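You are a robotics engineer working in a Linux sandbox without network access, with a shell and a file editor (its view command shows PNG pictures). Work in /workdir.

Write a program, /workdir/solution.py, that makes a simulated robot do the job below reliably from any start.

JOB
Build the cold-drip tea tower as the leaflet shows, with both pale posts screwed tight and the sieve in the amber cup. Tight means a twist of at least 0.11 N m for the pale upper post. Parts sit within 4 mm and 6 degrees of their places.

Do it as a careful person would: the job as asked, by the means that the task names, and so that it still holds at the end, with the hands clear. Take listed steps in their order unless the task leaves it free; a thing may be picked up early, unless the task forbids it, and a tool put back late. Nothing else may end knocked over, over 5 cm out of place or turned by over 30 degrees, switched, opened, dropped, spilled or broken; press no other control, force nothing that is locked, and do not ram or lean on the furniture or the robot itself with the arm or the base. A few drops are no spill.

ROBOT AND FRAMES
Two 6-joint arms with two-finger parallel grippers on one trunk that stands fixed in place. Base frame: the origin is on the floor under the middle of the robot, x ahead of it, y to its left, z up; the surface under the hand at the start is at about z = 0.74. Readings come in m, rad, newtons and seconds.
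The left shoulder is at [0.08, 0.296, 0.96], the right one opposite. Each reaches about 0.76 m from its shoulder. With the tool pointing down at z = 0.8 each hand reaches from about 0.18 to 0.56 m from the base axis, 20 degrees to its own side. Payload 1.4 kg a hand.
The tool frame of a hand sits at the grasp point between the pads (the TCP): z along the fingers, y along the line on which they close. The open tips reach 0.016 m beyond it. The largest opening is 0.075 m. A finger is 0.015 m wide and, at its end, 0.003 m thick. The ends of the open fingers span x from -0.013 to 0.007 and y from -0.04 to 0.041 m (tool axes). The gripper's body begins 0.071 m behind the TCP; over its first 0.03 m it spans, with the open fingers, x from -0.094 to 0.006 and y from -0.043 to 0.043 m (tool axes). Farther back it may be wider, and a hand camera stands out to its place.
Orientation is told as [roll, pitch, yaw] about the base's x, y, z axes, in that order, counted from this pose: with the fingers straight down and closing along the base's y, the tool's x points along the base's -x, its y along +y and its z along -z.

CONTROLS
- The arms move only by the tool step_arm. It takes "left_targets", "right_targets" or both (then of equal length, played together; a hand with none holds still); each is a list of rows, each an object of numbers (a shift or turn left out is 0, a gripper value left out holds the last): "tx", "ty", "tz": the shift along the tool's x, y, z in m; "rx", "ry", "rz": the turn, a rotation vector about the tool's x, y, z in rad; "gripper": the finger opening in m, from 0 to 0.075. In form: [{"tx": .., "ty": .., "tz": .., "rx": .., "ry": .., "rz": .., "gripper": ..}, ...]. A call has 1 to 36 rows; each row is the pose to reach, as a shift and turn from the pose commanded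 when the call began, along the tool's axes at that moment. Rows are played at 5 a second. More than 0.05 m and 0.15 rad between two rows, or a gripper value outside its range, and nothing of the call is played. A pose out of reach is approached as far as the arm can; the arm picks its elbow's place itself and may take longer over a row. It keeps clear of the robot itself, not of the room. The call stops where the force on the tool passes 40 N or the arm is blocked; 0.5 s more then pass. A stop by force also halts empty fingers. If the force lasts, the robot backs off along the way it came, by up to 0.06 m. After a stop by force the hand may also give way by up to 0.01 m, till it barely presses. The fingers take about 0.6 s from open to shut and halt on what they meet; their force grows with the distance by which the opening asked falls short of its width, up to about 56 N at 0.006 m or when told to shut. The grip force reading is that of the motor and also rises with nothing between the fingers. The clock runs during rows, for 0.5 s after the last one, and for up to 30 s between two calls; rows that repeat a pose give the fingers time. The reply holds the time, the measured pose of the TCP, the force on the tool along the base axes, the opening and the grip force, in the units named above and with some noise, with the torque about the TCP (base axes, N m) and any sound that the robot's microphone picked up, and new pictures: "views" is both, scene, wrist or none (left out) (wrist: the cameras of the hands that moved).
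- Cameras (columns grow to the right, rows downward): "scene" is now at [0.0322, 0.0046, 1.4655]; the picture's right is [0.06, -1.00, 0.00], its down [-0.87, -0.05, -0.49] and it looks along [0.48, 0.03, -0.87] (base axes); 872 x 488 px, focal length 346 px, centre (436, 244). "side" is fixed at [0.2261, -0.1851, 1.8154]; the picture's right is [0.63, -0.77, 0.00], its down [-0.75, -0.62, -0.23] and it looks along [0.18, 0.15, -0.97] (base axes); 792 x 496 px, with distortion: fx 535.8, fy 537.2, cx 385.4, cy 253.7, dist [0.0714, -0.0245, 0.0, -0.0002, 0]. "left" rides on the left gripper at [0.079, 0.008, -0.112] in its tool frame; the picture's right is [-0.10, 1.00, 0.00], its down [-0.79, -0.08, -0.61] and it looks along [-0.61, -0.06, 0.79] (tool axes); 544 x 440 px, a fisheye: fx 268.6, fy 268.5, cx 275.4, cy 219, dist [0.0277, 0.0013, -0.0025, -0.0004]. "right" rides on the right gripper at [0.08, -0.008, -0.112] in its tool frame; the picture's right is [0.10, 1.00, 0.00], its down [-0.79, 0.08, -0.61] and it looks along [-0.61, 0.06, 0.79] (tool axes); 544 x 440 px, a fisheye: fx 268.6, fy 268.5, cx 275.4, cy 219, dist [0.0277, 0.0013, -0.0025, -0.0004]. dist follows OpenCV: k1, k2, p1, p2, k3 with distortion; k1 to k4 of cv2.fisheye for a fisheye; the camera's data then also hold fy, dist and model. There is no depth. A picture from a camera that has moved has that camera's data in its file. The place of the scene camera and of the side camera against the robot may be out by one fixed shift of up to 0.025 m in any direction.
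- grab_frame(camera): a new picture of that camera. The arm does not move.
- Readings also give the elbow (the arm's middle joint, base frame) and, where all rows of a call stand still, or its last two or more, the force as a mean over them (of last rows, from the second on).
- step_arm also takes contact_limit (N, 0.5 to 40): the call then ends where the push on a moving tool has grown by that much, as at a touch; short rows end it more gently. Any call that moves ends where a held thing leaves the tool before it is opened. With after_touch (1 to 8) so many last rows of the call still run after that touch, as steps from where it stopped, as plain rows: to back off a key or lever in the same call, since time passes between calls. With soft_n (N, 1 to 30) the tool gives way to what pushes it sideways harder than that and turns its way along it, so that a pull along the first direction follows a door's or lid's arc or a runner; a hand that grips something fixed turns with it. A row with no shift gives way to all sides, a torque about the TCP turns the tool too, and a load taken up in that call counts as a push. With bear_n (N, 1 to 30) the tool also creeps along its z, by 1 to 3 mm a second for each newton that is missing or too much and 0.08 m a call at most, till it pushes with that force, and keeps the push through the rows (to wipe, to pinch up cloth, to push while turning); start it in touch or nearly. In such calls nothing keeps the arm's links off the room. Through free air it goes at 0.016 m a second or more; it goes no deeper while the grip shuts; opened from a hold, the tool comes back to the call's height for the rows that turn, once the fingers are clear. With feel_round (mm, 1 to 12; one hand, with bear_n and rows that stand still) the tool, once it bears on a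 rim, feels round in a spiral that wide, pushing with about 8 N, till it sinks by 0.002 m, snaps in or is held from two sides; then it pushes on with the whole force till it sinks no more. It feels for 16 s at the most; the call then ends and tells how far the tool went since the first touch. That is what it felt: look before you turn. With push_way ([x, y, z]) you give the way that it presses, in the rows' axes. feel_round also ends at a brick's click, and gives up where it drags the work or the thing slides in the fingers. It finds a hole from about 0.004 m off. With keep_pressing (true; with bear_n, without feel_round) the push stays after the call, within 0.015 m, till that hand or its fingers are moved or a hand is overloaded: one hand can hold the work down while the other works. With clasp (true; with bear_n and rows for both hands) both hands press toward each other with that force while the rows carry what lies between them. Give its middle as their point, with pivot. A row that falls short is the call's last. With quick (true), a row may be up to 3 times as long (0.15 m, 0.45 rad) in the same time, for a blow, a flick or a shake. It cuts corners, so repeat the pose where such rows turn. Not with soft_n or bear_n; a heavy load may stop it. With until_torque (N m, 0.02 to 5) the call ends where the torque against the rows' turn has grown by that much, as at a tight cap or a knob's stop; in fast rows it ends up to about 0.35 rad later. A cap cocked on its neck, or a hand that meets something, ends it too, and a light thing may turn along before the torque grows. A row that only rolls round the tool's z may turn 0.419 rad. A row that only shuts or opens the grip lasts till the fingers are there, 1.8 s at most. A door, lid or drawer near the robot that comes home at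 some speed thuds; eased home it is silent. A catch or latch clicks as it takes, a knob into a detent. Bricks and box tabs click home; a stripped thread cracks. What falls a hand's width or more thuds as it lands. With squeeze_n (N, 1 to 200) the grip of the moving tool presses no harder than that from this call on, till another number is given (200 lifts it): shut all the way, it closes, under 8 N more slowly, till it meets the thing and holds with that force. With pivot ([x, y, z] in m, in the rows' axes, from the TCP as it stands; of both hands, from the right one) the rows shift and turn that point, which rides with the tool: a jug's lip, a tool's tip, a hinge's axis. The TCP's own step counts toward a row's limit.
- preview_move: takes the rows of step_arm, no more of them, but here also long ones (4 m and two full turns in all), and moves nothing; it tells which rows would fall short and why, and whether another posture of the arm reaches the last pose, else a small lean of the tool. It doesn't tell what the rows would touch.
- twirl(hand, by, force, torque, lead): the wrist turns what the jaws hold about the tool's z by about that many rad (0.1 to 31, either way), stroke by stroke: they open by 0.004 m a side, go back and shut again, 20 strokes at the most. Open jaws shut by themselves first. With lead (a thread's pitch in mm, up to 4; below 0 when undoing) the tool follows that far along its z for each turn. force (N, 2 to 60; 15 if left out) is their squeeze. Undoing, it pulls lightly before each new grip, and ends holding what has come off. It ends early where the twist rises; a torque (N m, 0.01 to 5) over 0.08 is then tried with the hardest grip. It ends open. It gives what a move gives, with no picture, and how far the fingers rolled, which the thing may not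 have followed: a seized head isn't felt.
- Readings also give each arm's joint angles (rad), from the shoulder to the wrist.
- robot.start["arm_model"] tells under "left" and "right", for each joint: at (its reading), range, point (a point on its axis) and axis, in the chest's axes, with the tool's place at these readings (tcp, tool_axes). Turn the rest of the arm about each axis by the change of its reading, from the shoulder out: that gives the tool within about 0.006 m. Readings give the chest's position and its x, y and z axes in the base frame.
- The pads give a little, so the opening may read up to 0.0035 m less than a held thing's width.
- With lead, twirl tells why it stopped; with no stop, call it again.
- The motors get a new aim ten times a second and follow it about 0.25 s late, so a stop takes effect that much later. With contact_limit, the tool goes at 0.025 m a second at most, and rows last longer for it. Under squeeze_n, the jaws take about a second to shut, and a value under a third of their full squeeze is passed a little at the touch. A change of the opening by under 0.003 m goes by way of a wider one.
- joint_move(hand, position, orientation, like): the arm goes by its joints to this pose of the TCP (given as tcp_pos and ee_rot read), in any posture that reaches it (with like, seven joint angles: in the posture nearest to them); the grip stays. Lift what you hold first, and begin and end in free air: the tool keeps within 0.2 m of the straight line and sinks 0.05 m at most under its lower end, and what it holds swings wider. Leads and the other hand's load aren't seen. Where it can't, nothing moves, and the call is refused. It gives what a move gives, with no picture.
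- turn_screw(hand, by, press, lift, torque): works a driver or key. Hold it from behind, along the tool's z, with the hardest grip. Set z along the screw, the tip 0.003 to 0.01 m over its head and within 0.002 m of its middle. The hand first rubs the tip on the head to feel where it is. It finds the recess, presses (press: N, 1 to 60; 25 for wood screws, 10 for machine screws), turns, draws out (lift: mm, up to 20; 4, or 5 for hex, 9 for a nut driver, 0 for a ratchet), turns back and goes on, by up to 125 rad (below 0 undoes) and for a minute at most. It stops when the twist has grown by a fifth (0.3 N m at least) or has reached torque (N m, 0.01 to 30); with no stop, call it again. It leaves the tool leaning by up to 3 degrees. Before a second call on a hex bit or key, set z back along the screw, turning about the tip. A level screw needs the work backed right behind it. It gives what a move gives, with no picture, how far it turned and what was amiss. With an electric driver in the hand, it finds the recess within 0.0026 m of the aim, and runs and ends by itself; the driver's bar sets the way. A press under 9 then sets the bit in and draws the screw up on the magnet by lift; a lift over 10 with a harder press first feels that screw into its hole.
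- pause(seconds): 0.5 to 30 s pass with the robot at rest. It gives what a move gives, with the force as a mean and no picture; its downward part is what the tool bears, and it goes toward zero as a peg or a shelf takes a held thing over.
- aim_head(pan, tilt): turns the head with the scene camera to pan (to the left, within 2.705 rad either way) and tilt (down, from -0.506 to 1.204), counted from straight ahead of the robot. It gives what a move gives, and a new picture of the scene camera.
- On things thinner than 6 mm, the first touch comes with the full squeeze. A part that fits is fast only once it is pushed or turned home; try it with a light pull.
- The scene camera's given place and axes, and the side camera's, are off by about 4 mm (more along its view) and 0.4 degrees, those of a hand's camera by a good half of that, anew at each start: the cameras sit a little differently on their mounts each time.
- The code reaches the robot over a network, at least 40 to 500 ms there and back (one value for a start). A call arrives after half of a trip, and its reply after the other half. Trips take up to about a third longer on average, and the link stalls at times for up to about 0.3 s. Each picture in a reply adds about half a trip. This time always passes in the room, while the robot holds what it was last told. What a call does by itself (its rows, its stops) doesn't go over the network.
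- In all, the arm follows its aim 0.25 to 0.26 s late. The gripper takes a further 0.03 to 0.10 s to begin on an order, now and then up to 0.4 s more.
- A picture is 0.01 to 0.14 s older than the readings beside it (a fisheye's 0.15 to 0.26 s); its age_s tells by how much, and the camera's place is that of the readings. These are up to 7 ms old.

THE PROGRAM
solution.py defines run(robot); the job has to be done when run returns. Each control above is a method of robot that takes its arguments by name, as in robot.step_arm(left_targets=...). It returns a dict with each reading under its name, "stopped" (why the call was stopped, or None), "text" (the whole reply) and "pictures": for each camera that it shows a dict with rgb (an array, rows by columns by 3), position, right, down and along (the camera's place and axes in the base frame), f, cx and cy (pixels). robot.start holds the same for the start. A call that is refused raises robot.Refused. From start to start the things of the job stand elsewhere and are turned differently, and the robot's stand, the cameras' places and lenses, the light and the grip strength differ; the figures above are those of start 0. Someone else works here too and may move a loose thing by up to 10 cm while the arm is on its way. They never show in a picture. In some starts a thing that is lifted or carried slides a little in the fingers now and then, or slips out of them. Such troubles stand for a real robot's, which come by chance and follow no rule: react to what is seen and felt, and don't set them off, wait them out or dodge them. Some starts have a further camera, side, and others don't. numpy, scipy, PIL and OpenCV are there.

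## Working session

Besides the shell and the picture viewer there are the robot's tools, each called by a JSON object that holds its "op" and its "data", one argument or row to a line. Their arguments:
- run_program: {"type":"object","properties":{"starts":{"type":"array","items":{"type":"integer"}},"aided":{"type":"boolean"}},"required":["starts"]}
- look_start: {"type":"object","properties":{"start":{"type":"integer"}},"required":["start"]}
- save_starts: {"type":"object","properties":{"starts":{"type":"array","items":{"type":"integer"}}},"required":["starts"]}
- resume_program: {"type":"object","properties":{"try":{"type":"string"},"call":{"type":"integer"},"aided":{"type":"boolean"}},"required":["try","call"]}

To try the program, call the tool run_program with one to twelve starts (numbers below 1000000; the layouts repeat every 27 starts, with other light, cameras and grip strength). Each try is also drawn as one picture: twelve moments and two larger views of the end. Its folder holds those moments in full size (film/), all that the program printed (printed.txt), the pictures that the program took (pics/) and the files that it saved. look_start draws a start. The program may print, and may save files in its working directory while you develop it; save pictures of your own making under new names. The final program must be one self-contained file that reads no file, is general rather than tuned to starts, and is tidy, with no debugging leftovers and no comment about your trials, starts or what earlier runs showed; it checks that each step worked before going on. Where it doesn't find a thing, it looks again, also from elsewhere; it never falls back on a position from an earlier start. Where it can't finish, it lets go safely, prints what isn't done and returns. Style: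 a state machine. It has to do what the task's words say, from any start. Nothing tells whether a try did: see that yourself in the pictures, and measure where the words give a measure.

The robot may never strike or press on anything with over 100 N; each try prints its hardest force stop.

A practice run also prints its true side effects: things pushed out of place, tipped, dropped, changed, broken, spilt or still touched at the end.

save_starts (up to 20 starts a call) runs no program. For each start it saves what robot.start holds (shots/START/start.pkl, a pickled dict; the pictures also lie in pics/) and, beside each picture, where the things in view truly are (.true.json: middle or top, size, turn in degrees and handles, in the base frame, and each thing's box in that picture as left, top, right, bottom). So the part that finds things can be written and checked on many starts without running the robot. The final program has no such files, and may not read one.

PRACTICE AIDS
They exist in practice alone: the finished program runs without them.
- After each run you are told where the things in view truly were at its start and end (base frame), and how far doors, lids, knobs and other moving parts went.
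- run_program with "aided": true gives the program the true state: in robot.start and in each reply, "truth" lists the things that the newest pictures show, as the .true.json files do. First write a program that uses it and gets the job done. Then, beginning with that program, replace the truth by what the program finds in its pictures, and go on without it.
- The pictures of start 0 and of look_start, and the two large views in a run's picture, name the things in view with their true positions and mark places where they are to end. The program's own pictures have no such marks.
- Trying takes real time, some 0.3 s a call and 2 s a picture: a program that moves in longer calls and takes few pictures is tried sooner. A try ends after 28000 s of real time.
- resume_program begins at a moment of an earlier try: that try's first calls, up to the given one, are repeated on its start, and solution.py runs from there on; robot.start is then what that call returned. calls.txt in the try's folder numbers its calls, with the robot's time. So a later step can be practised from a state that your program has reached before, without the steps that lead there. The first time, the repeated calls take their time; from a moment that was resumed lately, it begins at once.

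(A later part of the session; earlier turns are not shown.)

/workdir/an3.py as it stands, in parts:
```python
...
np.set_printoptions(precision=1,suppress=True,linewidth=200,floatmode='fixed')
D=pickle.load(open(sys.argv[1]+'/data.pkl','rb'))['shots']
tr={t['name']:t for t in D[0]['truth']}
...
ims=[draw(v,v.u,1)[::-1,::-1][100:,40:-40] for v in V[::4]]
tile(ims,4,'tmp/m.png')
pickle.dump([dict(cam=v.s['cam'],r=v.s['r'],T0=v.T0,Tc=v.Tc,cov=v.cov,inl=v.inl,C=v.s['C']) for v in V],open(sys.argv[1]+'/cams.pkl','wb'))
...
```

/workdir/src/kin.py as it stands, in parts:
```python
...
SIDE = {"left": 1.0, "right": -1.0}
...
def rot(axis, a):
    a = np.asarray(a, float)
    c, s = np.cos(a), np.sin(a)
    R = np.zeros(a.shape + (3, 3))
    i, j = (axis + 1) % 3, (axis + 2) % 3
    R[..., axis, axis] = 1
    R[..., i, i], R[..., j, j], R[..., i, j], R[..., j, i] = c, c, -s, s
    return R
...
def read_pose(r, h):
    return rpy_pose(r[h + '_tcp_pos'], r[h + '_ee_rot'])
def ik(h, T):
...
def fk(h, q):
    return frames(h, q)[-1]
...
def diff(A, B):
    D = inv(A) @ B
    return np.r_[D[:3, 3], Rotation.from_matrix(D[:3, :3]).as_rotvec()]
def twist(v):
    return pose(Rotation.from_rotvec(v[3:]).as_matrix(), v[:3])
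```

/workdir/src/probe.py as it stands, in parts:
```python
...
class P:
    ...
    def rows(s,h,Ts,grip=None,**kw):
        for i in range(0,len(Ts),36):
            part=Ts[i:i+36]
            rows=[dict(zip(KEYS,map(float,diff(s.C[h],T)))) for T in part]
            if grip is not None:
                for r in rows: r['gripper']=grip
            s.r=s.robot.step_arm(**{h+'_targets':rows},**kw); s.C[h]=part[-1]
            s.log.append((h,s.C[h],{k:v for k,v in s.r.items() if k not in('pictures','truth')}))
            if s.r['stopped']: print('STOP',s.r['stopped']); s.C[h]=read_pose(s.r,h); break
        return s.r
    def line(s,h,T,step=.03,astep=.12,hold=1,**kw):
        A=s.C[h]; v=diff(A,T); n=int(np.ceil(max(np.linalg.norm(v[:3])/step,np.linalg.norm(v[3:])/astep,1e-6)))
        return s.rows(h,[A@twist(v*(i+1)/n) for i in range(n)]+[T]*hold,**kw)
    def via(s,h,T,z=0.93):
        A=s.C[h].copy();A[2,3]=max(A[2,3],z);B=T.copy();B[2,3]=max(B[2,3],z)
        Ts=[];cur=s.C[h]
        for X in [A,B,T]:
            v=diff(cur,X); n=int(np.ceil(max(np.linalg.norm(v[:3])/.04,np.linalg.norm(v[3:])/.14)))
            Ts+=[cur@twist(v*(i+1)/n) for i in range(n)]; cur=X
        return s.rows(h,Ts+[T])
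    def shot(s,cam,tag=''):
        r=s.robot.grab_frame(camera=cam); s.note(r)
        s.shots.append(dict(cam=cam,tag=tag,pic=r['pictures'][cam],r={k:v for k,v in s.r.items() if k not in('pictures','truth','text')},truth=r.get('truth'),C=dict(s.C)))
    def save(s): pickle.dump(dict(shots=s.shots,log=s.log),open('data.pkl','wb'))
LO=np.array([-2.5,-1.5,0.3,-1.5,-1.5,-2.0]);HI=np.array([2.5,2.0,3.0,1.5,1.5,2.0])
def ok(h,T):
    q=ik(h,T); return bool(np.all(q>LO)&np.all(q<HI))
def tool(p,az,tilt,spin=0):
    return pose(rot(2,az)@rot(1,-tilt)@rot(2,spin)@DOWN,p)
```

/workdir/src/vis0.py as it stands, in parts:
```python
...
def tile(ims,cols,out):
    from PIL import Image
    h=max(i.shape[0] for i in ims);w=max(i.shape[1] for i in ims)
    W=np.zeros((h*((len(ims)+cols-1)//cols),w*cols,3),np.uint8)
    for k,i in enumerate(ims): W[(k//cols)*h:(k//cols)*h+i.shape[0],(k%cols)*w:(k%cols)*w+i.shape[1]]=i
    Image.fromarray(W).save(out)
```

{"op": "run_program", "data": {
  "starts": [3],
  "aided": true
}}

```text
start 3: the program ran to its end; ended at 298 s after 164 calls; force stops 0; side effects: none; picture: runs/007_start3/film.png
truly, at the start (base frame, m): tower plinth middle [0.315, 0.029, 0.755], turned 3.0 degrees; dark lower post middle [0.479, 0.369, 0.811], turned -95.0 degrees; dark lower post middle [0.474, 0.31, 0.811], turned -95.0 degrees; wooden yoke middle [0.379, 0.28, 0.754], turned 67.0 degrees; wooden yoke middle [0.513, 0.049, 0.746], turned -21.0 degrees; glass beaker middle [0.277, -0.353, 0.769], turned -7.0 degrees; amber brewing cup middle [0.518, -0.415, 0.77], turned -105.0 degrees; steel sieve middle [0.558, -0.134, 0.765], turned -15.0 degrees; blue water flask middle [0.537, -0.329, 0.776], turned -80.0 degrees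; wooden flask lid middle [0.268, -0.238, 0.754], turned -1.0 degrees; pale upper post middle [0.467, 0.24, 0.795], turned 85.0 degrees; pale upper post middle [0.461, 0.18, 0.795], turned 85.0 degrees; post board middle [0.406, 0.281, 0.753], turned -95.0 degrees; glassware board middle [0.416, -0.258, 0.75], turned -90.0 degrees
truly, at the end (base frame, m): tower plinth middle [0.315, 0.029, 0.755], turned 3.0 degrees; dark lower post middle [0.479, 0.369, 0.811], turned -95.0 degrees; dark lower post middle [0.473, 0.31, 0.811], turned -95.0 degrees; wooden yoke middle [0.379, 0.28, 0.754], turned 67.0 degrees; wooden yoke middle [0.513, 0.049, 0.746], turned -21.0 degrees; glass beaker middle [0.273, -0.369, 0.769], turned -7.0 degrees; amber brewing cup middle [0.515, -0.416, 0.77], turned -106.0 degrees; steel sieve middle [0.558, -0.139, 0.765], turned -14.0 degrees; blue water flask middle [0.594, -0.385, 0.769], turned 72.0 degrees; wooden flask lid middle [0.247, -0.25, 0.754], turned -1.0 degrees; pale upper post middle [0.467, 0.24, 0.795], turned 85.0 degrees; pale upper post middle [0.436, 0.284, 0.795], turned 109.0 degrees; post board middle [0.406, 0.281, 0.753], turned -95.0 degrees; glassware board middle [0.416, -0.258, 0.75], turned -90.0 degrees
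lid True
lid gap 0.0184 13.3
present False
beaker True
beaker gap 0.0526 9.8
present False
flask True
flask gap 0.0066 29.5
present True
STOP stopped in row 7 (right hand): the held thing left the tool; the commanded pose is now the measured one
cup True
cup gap 0.0529 16.0
present True
sieve True
sieve gap 0.014 11.2
present True
pale True
pale gap 0.0208 15.5
present False
present False
dark True
dark gap 0.0001 11.7
present False
present False
present False
```

```bash
cd /workdir; cat runs/007*/printed.txt; cat > shw.py <<'E'
import sys;sys.path.insert(0,'src')
from vis0 import *
import pickle
D=pickle.load(open(sys.argv[1]+'/data.pkl','rb'))['shots']
ims=[]
for i,s in enumerate(D):
    if sys.argv[2] in s['tag']+' '+s['cam']:
        im=s['pic']['rgb']
        if len(sys.argv)>5: a=list(map(int,sys.argv[5].split(','))); im=im[a[1]:a[3],a[0]:a[2]]
        if s['cam']!='scene': im=im[::-1,::-1]
        sc=float(sys.argv[4]); im=cv2.resize((255*(im/255.)**.8).astype(np.uint8),None,fx=sc,fy=sc,interpolation=cv2.INTER_CUBIC); cv2.putText(im,f"{i} {s['tag']}",(4,14),0,.5,(255,255,0),1); ims.append(im)
tile(ims,int(sys.argv[3]),'tmp/m.png')
E
python3 shw.py runs/007_start3 shown 4 1.4 120,0,440,260
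```

```text
lid True
lid gap 0.0184 13.3
present False
beaker True
beaker gap 0.0526 9.8
present False
flask True
flask gap 0.0066 29.5
present True
STOP stopped in row 7 (right hand): the held thing left the tool; the commanded pose is now the measured one
cup True
cup gap 0.0529 16.0
present True
sieve True
sieve gap 0.014 11.2
present True
pale True
pale gap 0.0208 15.5
present False
present False
dark True
dark gap 0.0001 11.7
present False
present False
present False
```

View /workdir/tmp/m.png

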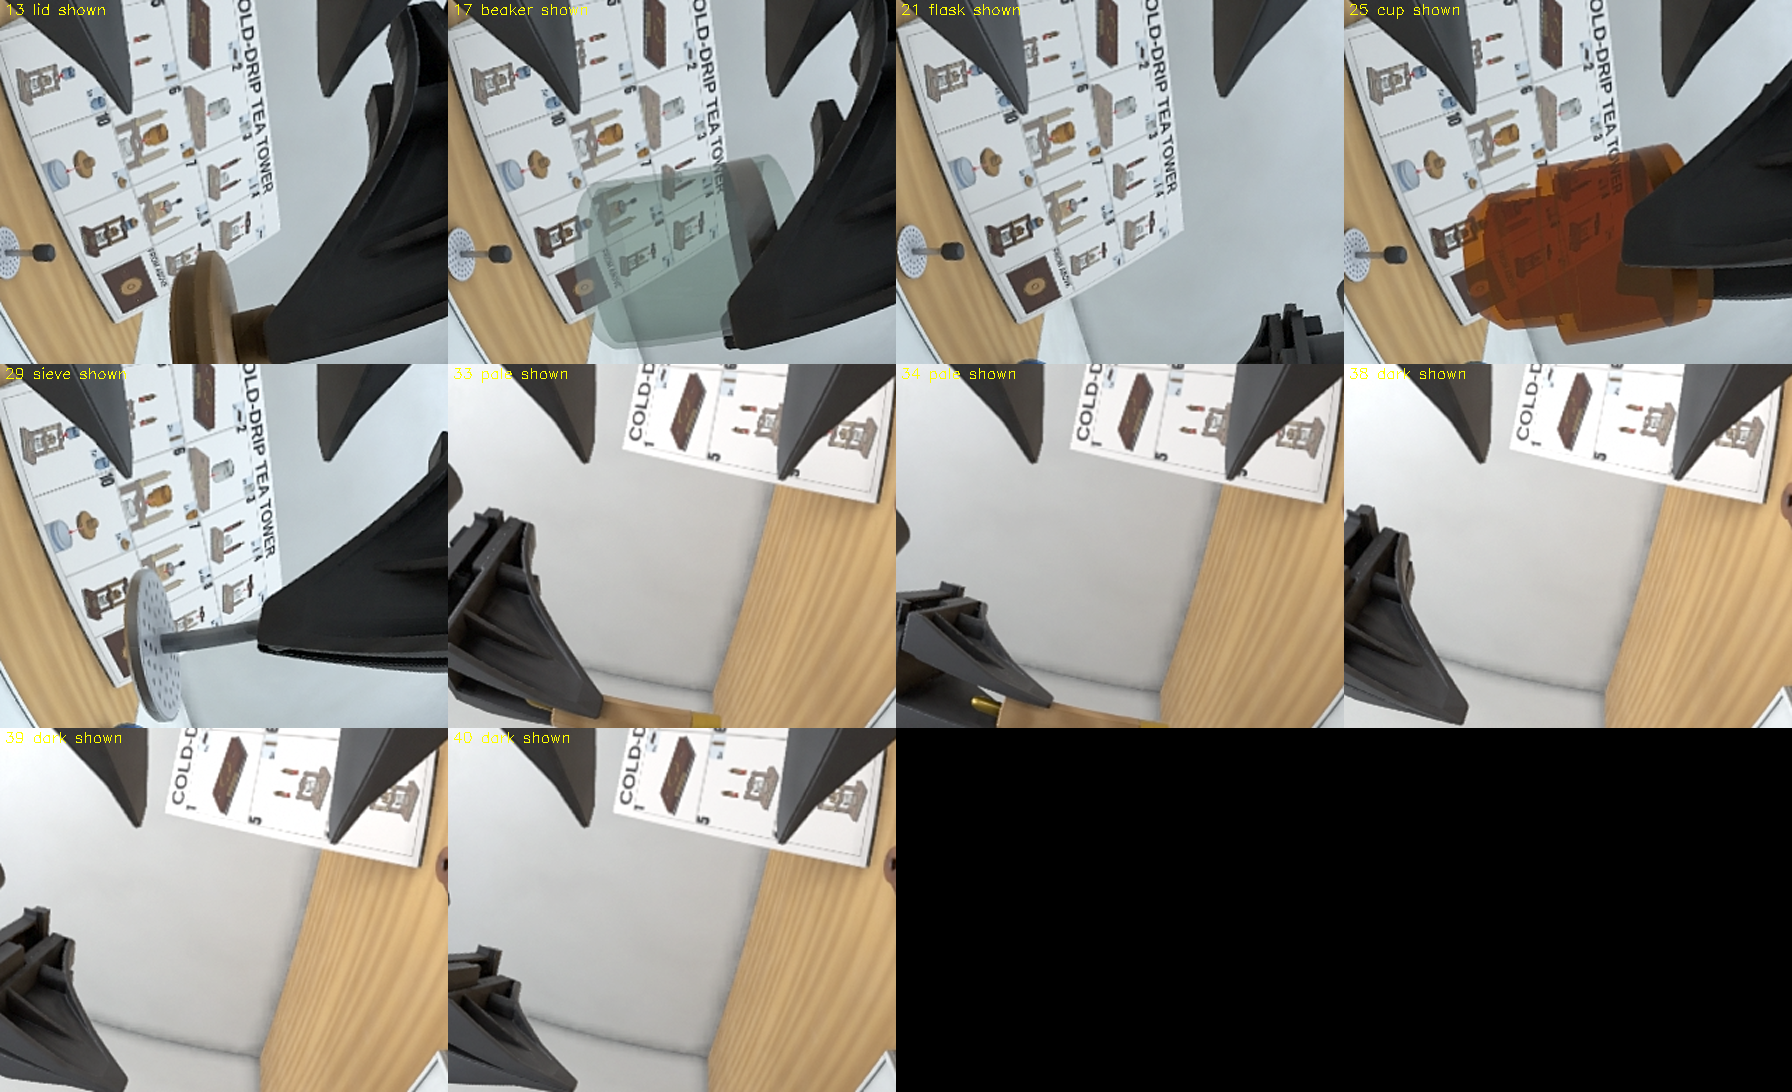

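```bash
cd /workdir; python3 shw.py runs/007_start3 "hand left" 3 1.1; cp tmp/m.png tmp/m2.png;  python3 shw.py runs/007_start3 " at " 4 1.4 120,80,440,340; python3 - <<'E'
import pickle
D=pickle.load(open('runs/007_start3/data.pkl','rb'))
for h,C,r in D['log']:
    k=[k for k in r if not any(k.startswith(a) for a in ['left_','right_','chest','head','text','time_s','stopped'])]
    if k: print(h,{a:r[a] for a in k})
E
```

```text
left {"left joints allow a turn about the tool's z of": [1.92, -2.443]}
right {"right joints allow a turn about the tool's z of": [2.443, -1.92]}
left {"left joints allow a turn about the tool's z of": [3.491, -0.524]}
right {"right joints allow a turn about the tool's z of": [0.524, -3.665]}
right {"right joints allow a turn about the tool's z of": [1.222, -2.793]}
right {"right joints allow a turn about the tool's z of": [2.094, -2.094]}
right {"right joints allow a turn about the tool's z of": [2.793, -1.222]}
right {"right joints allow a turn about the tool's z of": [3.665, -0.524]}
left {"left joints allow a turn about the tool's z of": [1.92, -2.443]}
right {"right joints allow a turn about the tool's z of": [3.665, -0.524]}
right {"right joints allow a turn about the tool's z of": [2.094, -2.269]}
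right {"right joints allow a turn about the tool's z of": [2.094, -1.745]}
right {"right joints allow a turn about the tool's z of": [2.094, -2.269]}
right {"right joints allow a turn about the tool's z of": [2.094, -2.269]}
right {"right joints allow a turn about the tool's z of": [2.094, -2.269]}
right {'right hand out of reach, approached as far as the arm can': 'row 10 (row 10: joint 4 at its end (1 is at the shoulder); short by 0.021 m and 0.035 rad)', "right joints allow a turn about the tool's z of": [2.094, -2.094]}
left {"left joints allow a turn about the tool's z of": [3.316, -0.524]}
left {"left joints allow a turn about the tool's z of": [3.491, -0.349]}
left {"left joints allow a turn about the tool's z of": [3.316, -0.349]}
left {"left joints allow a turn about the tool's z of": [1.92, -2.443]}
right {"right joints allow a turn about the tool's z of": [2.094, -2.094]}
right {"right joints allow a turn about the tool's z of": [2.094, -1.92]}
right {"right joints allow a turn about the tool's z of": [1.92, -1.571]}
right {"right joints allow a turn about the tool's z of": [2.094, -2.269]}
right {"right joints allow a turn about the tool's z of": [2.443, -1.745]}
right {"right joints allow a turn about the tool's z of": [2.443, -1.745]}
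right {"right joints allow a turn about the tool's z of": [2.094, -2.269]}
right {"right joints allow a turn about the tool's z of": [1.396, -2.094]}
right {"right joints allow a turn about the tool's z of": [1.571, -2.269]}
right {"right joints allow a turn about the tool's z of": [1.571, -2.269]}
right {"right joints allow a turn about the tool's z of": [2.094, -2.269]}
right {"right joints allow a turn about the tool's z of": [2.094, -2.094]}
left {"left joints allow a turn about the tool's z of": [3.142, -0.349]}
left {"left joints allow a turn about the tool's z of": [3.491, -0.349]}
left {"left joints allow a turn about the tool's z of": [2.967, -0.175]}
left {"left joints allow a turn about the tool's z of": [1.92, -2.443]}
right {"right joints allow a turn about the tool's z of": [2.094, -2.269]}
right {"right joints allow a turn about the tool's z of": [1.571, -2.269]}
right {"right joints allow a turn about the tool's z of": [1.396, -2.094]}
right {"right joints allow a turn about the tool's z of": [2.094, -2.269]}
right {"right joints allow a turn about the tool's z of": [2.443, -1.745]}
right {"right joints allow a turn about the tool's z of": [2.443, -1.745]}
right {"right joints allow a turn about the tool's z of": [2.094, -2.094]}
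right {"right joints allow a turn about the tool's z of": [2.094, -2.094]}
right {"right joints allow a turn about the tool's z of": [2.094, -2.094]}
right {"right joints allow a turn about the tool's z of": [2.094, -2.094]}
right {"right joints allow a turn about the tool's z of": [2.094, -2.094]}
right {"right joints allow a turn about the tool's z of": [2.094, -2.094]}
left {"left joints allow a turn about the tool's z of": [2.967, -0.175]}
left {"left joints allow a turn about the tool's z of": [3.491, -0.349]}
left {"left joints allow a turn about the tool's z of": [2.967, 0.0]}
left {"left joints allow a turn about the tool's z of": [1.92, -2.443]}
right {"right joints allow a turn about the tool's z of": [1.92, -2.094]}
right {"right joints allow a turn about the tool's z of": [1.92, -2.094]}
right {"right joints allow a turn about the tool's z of": [1.92, -2.094]}
right {"right joints allow a turn about the tool's z of": [1.92, -2.094]}
right {"right joints allow a turn about the tool's z of": [2.443, -1.92]}
right {"right joints allow a turn about the tool's z of": [2.443, -1.92]}
right {"right joints allow a turn about the tool's z of": [1.92, -2.094]}
right {"right joints allow a turn about the tool's z of": [1.92, -2.094]}
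right {"right joints allow a turn about the tool's z of": [1.92, -2.094]}
right {"right joints allow a turn about the tool's z of": [1.92, -2.094]}
right {"right joints allow a turn about the tool's z of": [1.92, -2.094]}
right {"right joints allow a turn about the tool's z of": [2.094, -2.094]}
left {"left joints allow a turn about the tool's z of": [3.142, -0.349]}
left {"left joints allow a turn about the tool's z of": [3.491, -0.349]}
left {"left joints allow a turn about the tool's z of": [2.967, -0.175]}
left {"left joints allow a turn about the tool's z of": [1.92, -2.443]}
right {"right joints allow a turn about the tool's z of": [1.92, -2.094]}
right {"right joints allow a turn about the tool's z of": [1.92, -2.094]}
right {"right joints allow a turn about the tool's z of": [1.92, -2.094]}
right {"right joints allow a turn about the tool's z of": [1.92, -2.094]}
right {"right joints allow a turn about the tool's z of": [2.443, -1.92]}
right {"right joints allow a turn about the tool's z of": [2.443, -1.92]}
right {"right joints allow a turn about the tool's z of": [1.92, -2.094]}
right {"right joints allow a turn about the tool's z of": [1.92, -2.094]}
right {"right joints allow a turn about the tool's z of": [1.92, -2.094]}
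right {"right joints allow a turn about the tool's z of": [1.92, -2.094]}
right {"right joints allow a turn about the tool's z of": [1.92, -2.094]}
right {"right joints allow a turn about the tool's z of": [2.094, -2.094]}
left {"left joints allow a turn about the tool's z of": [3.142, -0.175]}
left {"left joints allow a turn about the tool's z of": [3.491, -0.349]}
left {"left joints allow a turn about the tool's z of": [2.967, -0.175]}
left {"left joints allow a turn about the tool's z of": [1.92, -2.443]}
right {"right joints allow a turn about the tool's z of": [1.92, -2.094]}
right {"right joints allow a turn about the tool's z of": [1.92, -2.094]}
right {"right joints allow a turn about the tool's z of": [1.92, -2.094]}
right {"right joints allow a turn about the tool's z of": [1.92, -2.094]}
right {"right joints allow a turn about the tool's z of": [2.443, -1.92]}
left {"left joints allow a turn about the tool's z of": [1.92, -2.443]}
left {"left joints allow a turn about the tool's z of": [2.269, -1.745]}
left {"left joints allow a turn about the tool's z of": [2.269, -1.745]}
left {"left joints allow a turn about the tool's z of": [2.269, -1.745]}
left {"left joints allow a turn about the tool's z of": [2.269, -1.745]}
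left {"left joints allow a turn about the tool's z of": [2.269, -1.745]}
left {'left hand out of reach, approached as far as the arm can': 'row 5 (row 5: joint 4 at its end (1 is at the shoulder); short by 0.01 m and 0.035 rad)', "left joints allow a turn about the tool's z of": [2.269, -1.92]}
right {"right joints allow a turn about the tool's z of": [0.175, -2.967]}
right {"right joints allow a turn about the tool's z of": [0.349, -3.491]}
left {"left joints allow a turn about the tool's z of": [2.967, -1.047]}
right {"right joints allow a turn about the tool's z of": [0.349, -3.491]}
right {"right joints allow a turn about the tool's z of": [0.0, -2.793]}
right {"right joints allow a turn about the tool's z of": [2.443, -1.92]}
left {"left joints allow a turn about the tool's z of": [2.443, -1.745]}
left {"left joints allow a turn about the tool's z of": [2.443, -1.745]}
left {"left joints allow a turn about the tool's z of": [2.443, -1.745]}
left {"left joints allow a turn about the tool's z of": [2.443, -1.745]}
left {"left joints allow a turn about the tool's z of": [1.745, -2.618]}
left {"left joints allow a turn about the tool's z of": [1.745, -2.618]}
left {"left joints allow a turn about the tool's z of": [1.92, -2.269]}
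left {"left joints allow a turn about the tool's z of": [1.92, -2.269]}
left {"left joints allow a turn about the tool's z of": [1.92, -2.269]}
left {"left joints allow a turn about the tool's z of": [1.92, -2.269]}
left {"left joints allow a turn about the tool's z of": [1.92, -2.269]}
left {"left joints allow a turn about the tool's z of": [2.269, -1.92]}
right {"right joints allow a turn about the tool's z of": [0.0, -2.793]}
right {"right joints allow a turn about the tool's z of": [0.349, -3.491]}
left {"left joints allow a turn about the tool's z of": [2.618, -1.571]}
right {"right joints allow a turn about the tool's z of": [0.349, -3.491]}
left {"left joints allow a turn about the tool's z of": [2.967, -1.047]}
right {"right joints allow a turn about the tool's z of": [0.349, -3.491]}
right {'right hand out of reach, approached as far as the arm can': 'row 4 (row 4: joint 4 at its end (1 is at the shoulder); short by 0.018 m and 0.0 rad)', "right joints allow a turn about the tool's z of": [0.0, -2.967]}
right {"right joints allow a turn about the tool's z of": [2.269, -1.92]}
left {"left joints allow a turn about the tool's z of": [1.92, -2.269]}
```

View /workdir/tmp/m2.png

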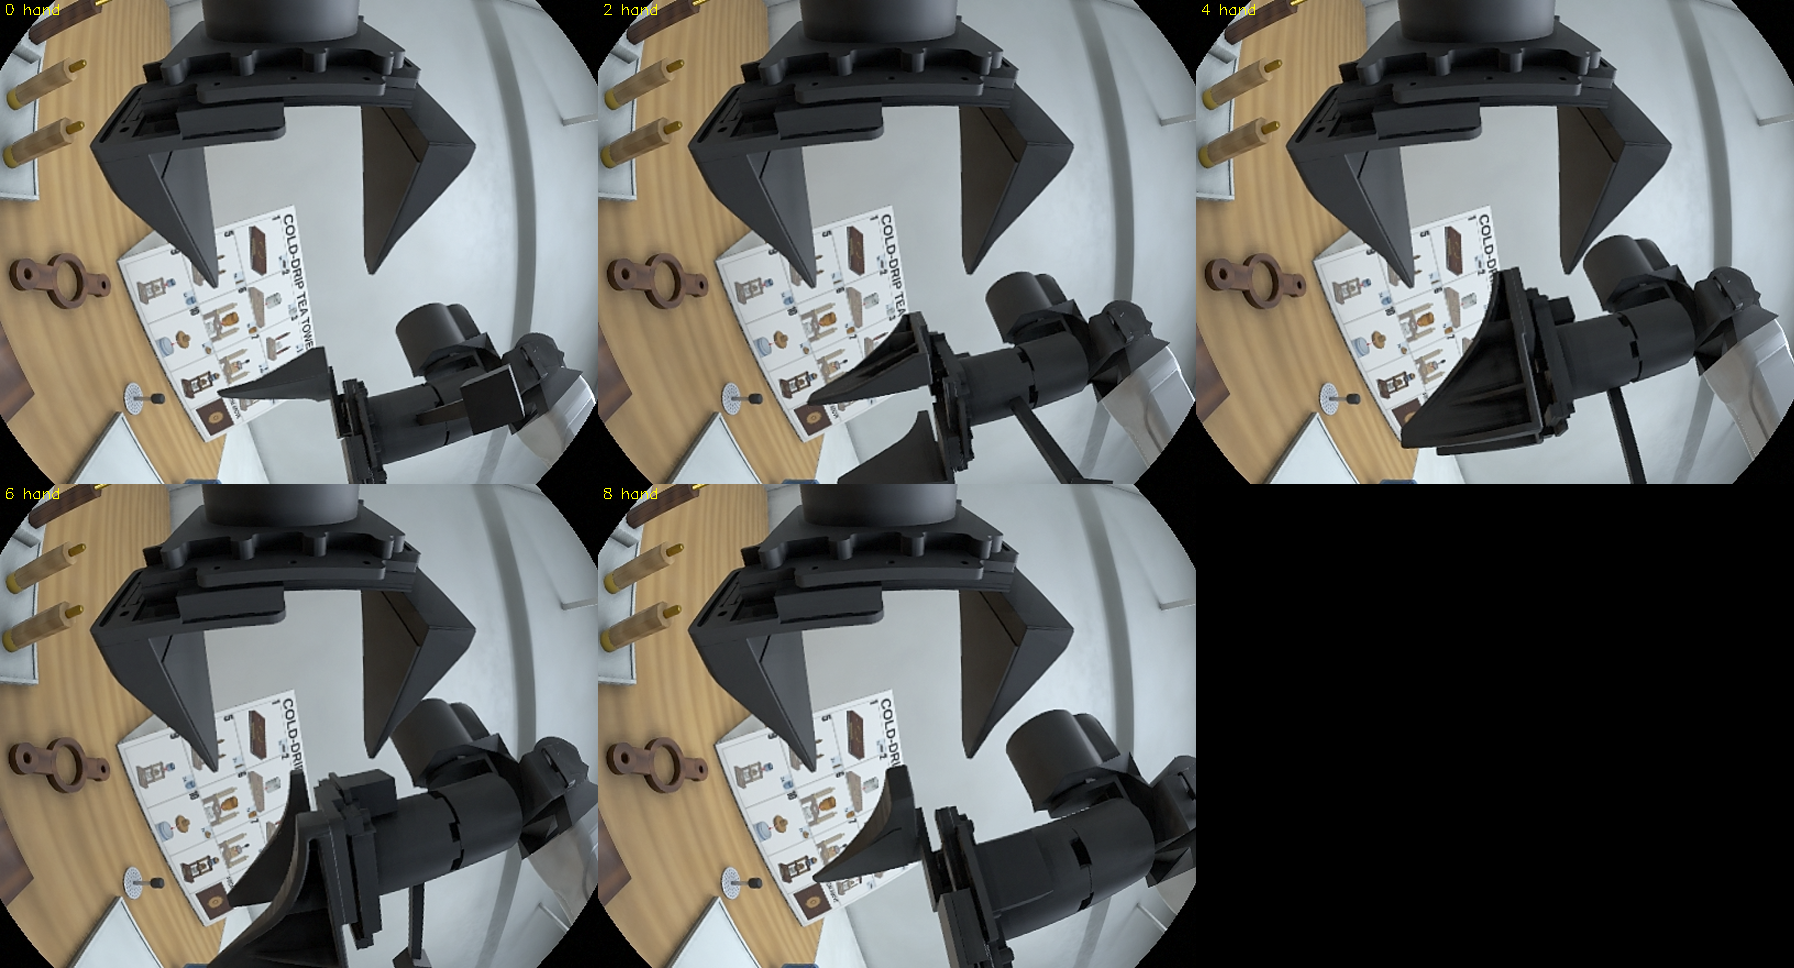

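View /workdir/tmp/m.png

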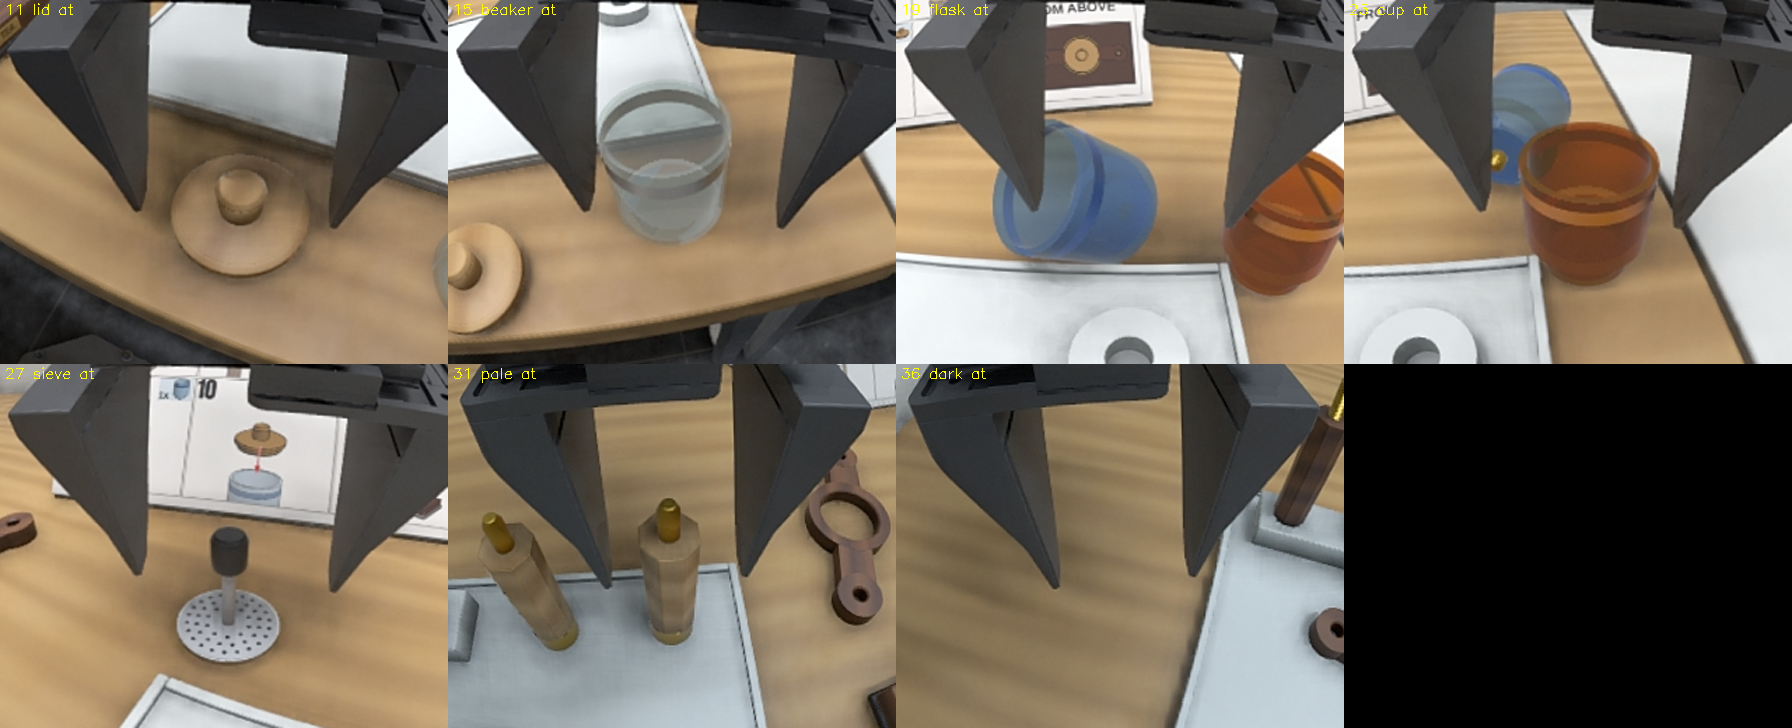

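```bash
cd /workdir
python3 - <<'E'
s=open('src/probe.py').read()
s=s.replace("""            if s.r['stopped']: print('STOP',s.r['stopped']); s.C[h]=read_pose(s.r,h); break
""","""            ex={k:v for k,v in s.r.items() if not any(k.startswith(a) for a in ['left_','right_','chest','head','text','time_s','stopped','pictures','truth','left joints','right joints'])}
            if ex: print('   extra',ex)
            if s.r['stopped'] or any('out of reach' in k for k in s.r): print('STOP',s.r['stopped']); s.C[h]=read_pose(s.r,h); break
""")
open('src/probe.py','w').write(s)
E
cat > solution.py <<'E'
import sys; sys.path.insert(0,'/workdir/src')
from probe import *
CORR={'left':np.array([.0025,-.001,-.0045]),'right':np.array([.003,-.002,-.005])}
SPIN={'left':np.radians(1.9),'right':np.radians(-3.9)}
def run(robot):
    p=P(robot)
    home={h:tool([0.22,0.5*SIDE[h],0.98],0.6*SIDE[h],0) for h in SIDE}
    for h in SIDE: p.via(h,home[h])
    def rad(h,c): return np.arctan2(c[1]-0.3*SIDE[h],c[0]-0.06)
    def observe(h,c,dist=0.03,side=0.055):
        for sp in (np.pi/2*SIDE[h],-np.pi/2*SIDE[h]):
            T=tool([0,0,0],rad(h,c),1.5,sp); T[:3,3]=c-T[:3,:3]@[side,0,dist]
            if ok(h,T): return T
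        print('no observe')
    def grasp(h,name,c,z,tilt,az=None,opening=0.075,sq=15):
        az=rad(h,c) if az is None else az
        G=tool(np.array([c[0],c[1],z])-CORR[h],az,tilt,SPIN[h]); print(name,ok(h,G))
        A=G@twist(np.array([0,0,-.05,0,0,0])); p.rows(h,[p.C[h]],grip=opening); p.via(h,A,0.93); p.shot(h,name+' pre'); p.line(h,G,step=.015); p.shot(h,name+' at')
        r=p.rows(h,[G],grip=0.0,squeeze_n=sq); r=p.rows(h,[G]*3)
        print(name,'gap',r[h+'_finger_gap'],r[h+'_grip_force']); 
        U=G.copy();U[2,3]+=.05; p.line(h,U,step=.01); p.shot(h,name+' held'); return G
    def release(h,G,opening=0.075):
        U=G.copy();U[2,3]+=.03; p.via(h,U,0.93); G=G.copy(); G[2,3]+=.001; p.line(h,G,step=.005); p.rows(h,[G]*4,grip=opening); p.line(h,G@twist(np.array([0,0,-.06,0,0,0]))); p.via(h,home[h],.93)
    def present(h,o,name,drop,tilt,spins=(0,)):
        c=np.array([0.38,0.06*SIDE[h],0.93])
        for i,(sp,dt) in enumerate(spins):
            T=tool(c,rad(h,c)+sp,tilt+dt); print('present',ok(h,T)); p.via(h,T,.93)
            O=observe(o,c-[0,0,drop]); 
            if i==0: p.via(o,O@twist(np.array([0,0,-.06,0,0,0])),.95)
            p.line(o,O); p.shot(o,name+' shown')
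        p.line(o,O@twist(np.array([0,0,-.06,0,0,0]))); p.via(o,home[o],.97)
    pl=p.truth['tower plinth'][0]
    if abs(pl['centre'][0]-0.315)<.01:
        G=grasp('right','flask',(0.537,-0.329),0.80,0.3); present('right','left','flask',0.025,0.3,[(0,0)]); 
        O=p.C['right']; p.via('right',home['right'])
        G=grasp('left','pale',(0.461,0.18),0.815,0,az=np.radians(-5),opening=.05); present('left','right','pale',0.03,0,[(0,0),(-.8,.0),(-1.4,.7)]); release('left',G,.05)
        G=grasp('left','dark',(0.479,0.369),0.835,0,az=np.radians(-5),opening=.05); present('left','right','dark',0.04,0,[(0,0),(-.4,0),(-.8,0),(-1.4,.7)]); 
    else:
        h='left'; c=np.array(pl['centre']); c[2]=0.765+0.016
        for tilt in np.arange(0,.8,.05):
            G=tool(c-CORR[h],rad(h,c),tilt)
            U=G.copy();U[2,3]+=.04
            if ok(h,U): break
        tilt+=.05; G=tool(c-CORR[h],rad(h,c),tilt);U=G.copy();U[2,3]+=.03; print('tilt',tilt)
        p.via(h,U); p.shot(h,'ring pre'); D=G.copy();D[2,3]-=.015
        r=p.line(h,D,step=.005,contact_limit=6); print(r['left_tcp_pos'],r['left_wrist_force']); p.shot(h,'ring at')
        r=p.rows(h,[p.C[h]],grip=0.0,squeeze_n=40); r=p.rows(h,[p.C[h]]*3); print('gap',r[h+'_finger_gap'],r[h+'_grip_force'],r['left_tcp_pos'],r['left_wrist_force']); p.shot(h,'ring held')
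        T=p.C[h].copy(); T[0,3]-=.08; r=p.line(h,T,step=.01); print('gap',r[h+'_finger_gap'],r['left_tcp_pos'],r['left_wrist_force']); p.shot(h,'ring moved'); print(p.truth['tower plinth'])
        T=T.copy(); T[:3,:3]=rot(2,-.6)@T[:3,:3]; print(ok(h,T)); r=p.line(h,T,astep=.06); print('gap',r[h+'_finger_gap'],r['left_tcp_pos'],r['left_wrist_force'],r['left_ft_torque']); p.shot(h,'ring turned'); print(p.truth['tower plinth'])
        U=T.copy(); U[2,3]+=.02; r=p.line(h,U,step=.005); r=robot.pause(seconds=1);print('gap',r[h+'_finger_gap'],r['left_tcp_pos'],r['left_wrist_force'],r['left_ft_torque']); p.shot(h,'ring lifted'); print(p.truth['tower plinth'])
        p.line(h,T,step=.005); p.rows(h,[T]*3,grip=.075); p.line(h,U); p.via(h,home[h])
    p.save()
E
```

```text
(no output)
```

{"op": "run_program", "data": {
  "starts": [3,8],
  "aided": true
}}

```text
start 3: the program crashed; ended at 20 s after 12 calls; force stops 0; side effects: tower flask is still touched; picture: runs/008_start3/film.png
truly, at the start (base frame, m): tower plinth middle [0.315, 0.029, 0.755], turned 3.0 degrees; dark lower post middle [0.479, 0.369, 0.811], turned -95.0 degrees; dark lower post middle [0.474, 0.31, 0.811], turned -95.0 degrees; wooden yoke middle [0.379, 0.28, 0.754], turned 67.0 degrees; wooden yoke middle [0.513, 0.049, 0.746], turned -21.0 degrees; glass beaker middle [0.277, -0.353, 0.769], turned -7.0 degrees; amber brewing cup middle [0.518, -0.415, 0.77], turned -105.0 degrees; steel sieve middle [0.558, -0.134, 0.765], turned -15.0 degrees; blue water flask middle [0.537, -0.329, 0.776], turned -80.0 degrees; wooden flask lid middle [0.268, -0.238, 0.754], turned -1.0 degrees; pale upper post middle [0.467, 0.24, 0.795], turned 85.0 degrees; pale upper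 post middle [0.461, 0.18, 0.795], turned 85.0 degrees; post board middle [0.406, 0.281, 0.753], turned -95.0 degrees; glassware board middle [0.416, -0.258, 0.75], turned -90.0 degrees
truly, at the end (base frame, m): tower plinth middle [0.315, 0.029, 0.755], turned 3.0 degrees; dark lower post middle [0.479, 0.369, 0.811], turned -95.0 degrees; dark lower post middle [0.474, 0.31, 0.811], turned -95.0 degrees; wooden yoke middle [0.379, 0.28, 0.754], turned 67.0 degrees; wooden yoke middle [0.513, 0.049, 0.746], turned -21.0 degrees; glass beaker middle [0.277, -0.353, 0.769], turned -7.0 degrees; amber brewing cup middle [0.518, -0.415, 0.77], turned -105.0 degrees; steel sieve middle [0.558, -0.134, 0.765], turned -15.0 degrees; blue water flask middle [0.384, -0.061, 0.898], turned -37.0 degrees; wooden flask lid middle [0.268, -0.238, 0.754], turned -1.0 degrees; pale upper post middle [0.467, 0.24, 0.795], turned 85.0 degrees; pale upper post middle [0.461, 0.18, 0.795], turned 85.0 degrees; glassware board middle [0.416, -0.258, 0.75], turned -90.0 degrees; post board middle [0.406, 0.281, 0.753], turned -95.0 degrees; tower leaflet middle [0.758, -0.143, 0.873], turned -80.0 degrees
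flask True
flask gap 0.0577 15.4
present True
no observe
Traceback (most recent call last):
  File "solution.py", line 34, in run
    G=grasp('right','flask',(0.537,-0.329),0.80,0.3); present('right','left','flask',0.025,0.3,[(0,0)]);
                                                      ~~~~~~~^^^^^^^^^^^^^^^^^^^^^^^^^^^^^^^^^^^^^^^^^^
  File "solution.py", line 29, in present
    if i==0: p.via(o,O@twist(np.array([0,0,-.06,0,0,0])),.95)
                     ~^~~~~~~~~~~~~~~~~~~~~~~~~~~~~~~~~~
ValueError: matmul: Input operand 0 does not have enough dimensions (has 0, gufunc core with signature (n?,k),(k,m?)->(n?,m?) requires 1)

start 8: the program ran to its end; ended at 34 s after 20 calls; force stops 0; side effects: none; picture: runs/008_start8/film.png
truly, at the start (base frame, m): tower plinth middle [0.549, 0.006, 0.755], turned 98.0 degrees; dark lower post middle [0.511, 0.362, 0.811], turned -89.0 degrees; dark lower post middle [0.513, 0.302, 0.811], turned -89.0 degrees; wooden yoke middle [0.387, 0.229, 0.754], turned -89.0 degrees; wooden yoke middle [0.448, 0.301, 0.754], turned -89.0 degrees; glass beaker middle [0.329, -0.134, 0.769], turned -13.0 degrees; amber brewing cup middle [0.44, -0.303, 0.778], turned -82.0 degrees; steel sieve middle [0.589, -0.326, 0.765], turned -82.0 degrees; blue water flask middle [0.44, -0.389, 0.787], turned -26.0 degrees; wooden flask lid middle [0.356, 0.027, 0.754], turned 8.0 degrees; pale upper post middle [0.514, 0.232, 0.795], turned 91.0 degrees; pale upper post middle [0.515, 0.172, 0.795], turned 91.0 degrees; glassware board middle [0.466, -0.258, 0.75], turned -90.0 degrees; post board middle [0.448, 0.266, 0.753], turned -89.0 degrees
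truly, at the end (base frame, m): tower plinth middle [0.549, 0.006, 0.755], turned 98.0 degrees; dark lower post middle [0.511, 0.362, 0.811], turned -89.0 degrees; dark lower post middle [0.513, 0.302, 0.811], turned -89.0 degrees; wooden yoke middle [0.387, 0.229, 0.754], turned -89.0 degrees; wooden yoke middle [0.448, 0.301, 0.754], turned -89.0 degrees; glass beaker middle [0.329, -0.134, 0.769], turned -13.0 degrees; amber brewing cup middle [0.44, -0.303, 0.778], turned -82.0 degrees; steel sieve middle [0.589, -0.326, 0.765], turned -82.0 degrees; blue water flask middle [0.44, -0.389, 0.787], turned -26.0 degrees; wooden flask lid middle [0.356, 0.027, 0.754], turned 8.0 degrees; pale upper post middle [0.514, 0.232, 0.795], turned 91.0 degrees; pale upper post middle [0.515, 0.172, 0.795], turned 91.0 degrees; glassware board middle [0.466, -0.258, 0.75], turned -90.0 degrees; post board middle [0.448, 0.266, 0.753], turned -89.0 degrees
tilt 0.45
   extra {'left hand out of reach, approached as far as the arm can': "row 15 (row 15: the arm can't take that pose from this posture; short by 0.011 m and 0.017 rad)"}
STOP None
STOP stopped in row 6 (left hand): the force on the tool changed by as much as was asked; the commanded pose now lies on the row's line, as far along as the tool got
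[0.5361, 0.0163, 0.9124] [-5.9, 3.9, -1.2]
gap 0.0001 11.2 [0.5314, 0.0188, 0.9065] [5.2, -3.5, 0.9]
gap 0.0001 [0.4519, 0.0211, 0.9102] [5.5, -2.1, 0.9]
[{'name': 'tower plinth', 'centre': [0.549, 0.006, 0.755], 'size': [0.176, 0.11, 0.03], 'yaw': 98.0, 'tilt': 0, 'foot_top_z': [0.74, 0.77]}]
True
gap 0.0001 [0.4548, 0.0179, 0.9135] [-5.0, 3.6, -0.9] [-0.01, -0.02, 0.02]
[{'name': 'tower plinth', 'centre': [0.549, 0.006, 0.755], 'size': [0.176, 0.11, 0.03], 'yaw': 98.0, 'tilt': 0, 'foot_top_z': [0.74, 0.77]}]
gap 0.0001 [0.4553, 0.0177, 0.9343] [-5.3, 2.3, -1.1] [-0.05, -0.05, 0.05]
[{'name': 'tower plinth', 'centre': [0.549, 0.006, 0.755], 'size': [0.176, 0.11, 0.03], 'yaw': 98.0, 'tilt': 0, 'foot_top_z': [0.74, 0.77]}]
```

```bash
cd /workdir; cut -c1-300 runs/008*/printed.txt; python3 shw.py runs/008_start8 ring 3 1.2 100,40,460,340; cp tmp/m.png tmp/m2.png; python3 shw.py runs/008_start3 shown 3 1.7 100,0,450,220
```

```text
flask True
flask gap 0.0577 15.4
present True
no observe
Traceback (most recent call last):
  File "solution.py", line 34, in run
    G=grasp('right','flask',(0.537,-0.329),0.80,0.3); present('right','left','flask',0.025,0.3,[(0,0)]);
                                                      ~~~~~~~^^^^^^^^^^^^^^^^^^^^^^^^^^^^^^^^^^^^^^^^^^
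  File "solution.py", line 29, in present
    if i==0: p.via(o,O@twist(np.array([0,0,-.06,0,0,0])),.95)
                     ~^~~~~~~~~~~~~~~~~~~~~~~~~~~~~~~~~~
ValueError: matmul: Input operand 0 does not have enough dimensions (has 0, gufunc core with signature (n?,k),(k,m?)->(n?,m?) requires 1)
tilt 0.45
   extra {'left hand out of reach, approached as far as the arm can': "row 15 (row 15: the arm can't take that pose from this posture; short by 0.011 m and 0.017 rad)"}
STOP None
STOP stopped in row 6 (left hand): the force on the tool changed by as much as was asked; the commanded pose now lies on the row's line, as far along as the tool got
[0.5361, 0.0163, 0.9124] [-5.9, 3.9, -1.2]
gap 0.0001 11.2 [0.5314, 0.0188, 0.9065] [5.2, -3.5, 0.9]
gap 0.0001 [0.4519, 0.0211, 0.9102] [5.5, -2.1, 0.9]
[{'name': 'tower plinth', 'centre': [0.549, 0.006, 0.755], 'size': [0.176, 0.11, 0.03], 'yaw': 98.0, 'tilt': 0, 'foot_top_z': [0.74, 0.77]}]
True
gap 0.0001 [0.4548, 0.0179, 0.9135] [-5.0, 3.6, -0.9] [-0.01, -0.02, 0.02]
[{'name': 'tower plinth', 'centre': [0.549, 0.006, 0.755], 'size': [0.176, 0.11, 0.03], 'yaw': 98.0, 'tilt': 0, 'foot_top_z': [0.74, 0.77]}]
gap 0.0001 [0.4553, 0.0177, 0.9343] [-5.3, 2.3, -1.1] [-0.05, -0.05, 0.05]
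[{'name': 'tower plinth', 'centre': [0.549, 0.006, 0.755], 'size': [0.176, 0.11, 0.03], 'yaw': 98.0, 'tilt': 0, 'foot_top_z': [0.74, 0.77]}]Traceback (most recent call last):
  File "/workdir/shw.py", line 4, in <module>
    D=pickle.load(open(sys.argv[1]+'/data.pkl','rb'))['shots']
                  ~~~~^^^^^^^^^^^^^^^^^^^^^^^^^^^^^^
FileNotFoundError: [Errno 2] No such file or directory: 'runs/008_start3/data.pkl'
```

View /workdir/tmp/m.png

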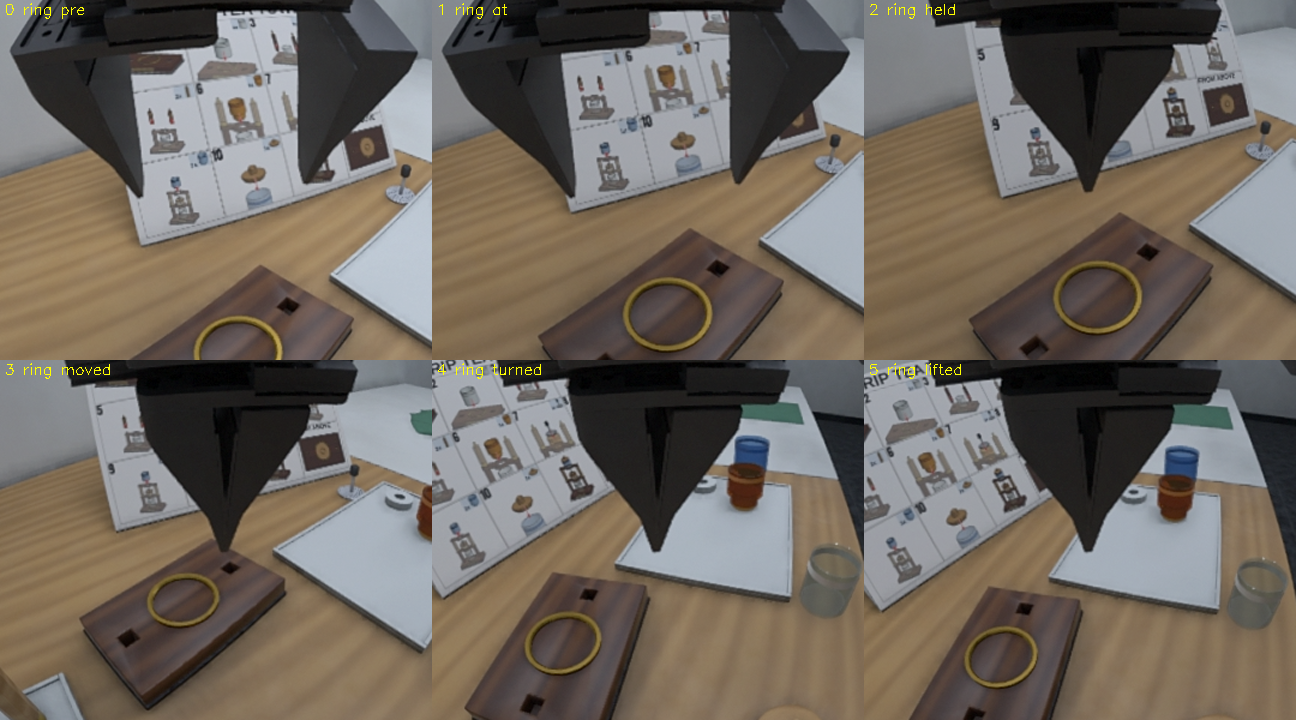

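```bash
cd /workdir
python3 - <<'E'
s=open('src/probe.py').read()
a=s.index("    def via("); b=s.index("    def shot(")
s=s[:a]+'''    def via(s,h,T,z=0.93):
        def up(A):
            best=A
            for zz in np.arange(A[2,3],z+.001,.01):
                B=A.copy();B[2,3]=zz
                for k in range(20):
                    if ok(h,B): best=B; break
                    B=B.copy(); d=B[:2,3]-[.06,.3*SIDE[h]]; B[:2,3]-=d/np.linalg.norm(d)*.005
            return best
        Ts=[];cur=s.C[h]
        for X in [up(cur),up(T),T]:
            qa,qb=ik(h,cur),ik(h,X)
            for n in range(1,200):
                L=fk(h,qa+np.linspace(0,1,n+1)[:,None]*(qb-qa)); V=np.array([diff(a,b) for a,b in zip(L,L[1:])])
                if np.linalg.norm(V[:,:3],axis=1).max()<.045 and np.linalg.norm(V[:,3:],axis=1).max()<.14: break
            Ts+=list(L[1:]); cur=X
        return s.rows(h,Ts+[T])
'''+s[b:]
open('src/probe.py','w').write(s)
s=open('solution.py').read()
s=s.replace("""        for sp in (np.pi/2*SIDE[h],-np.pi/2*SIDE[h]):
            T=tool([0,0,0],rad(h,c),1.5,sp)""","""        for sp,tl in [(a,b) for b in (1.5,1.4,1.3,1.2,1.1,1.0) for a in (np.pi/2*SIDE[h],-np.pi/2*SIDE[h])]:
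            T=tool([0,0,0],rad(h,c),tl,sp)""").replace("0.38,0.06*SIDE[h],0.93","0.40,0.08*SIDE[h],0.93").replace("contact_limit=6","contact_limit=12")
open('solution.py','w').write(s)
E
```

```text
(no output)
```

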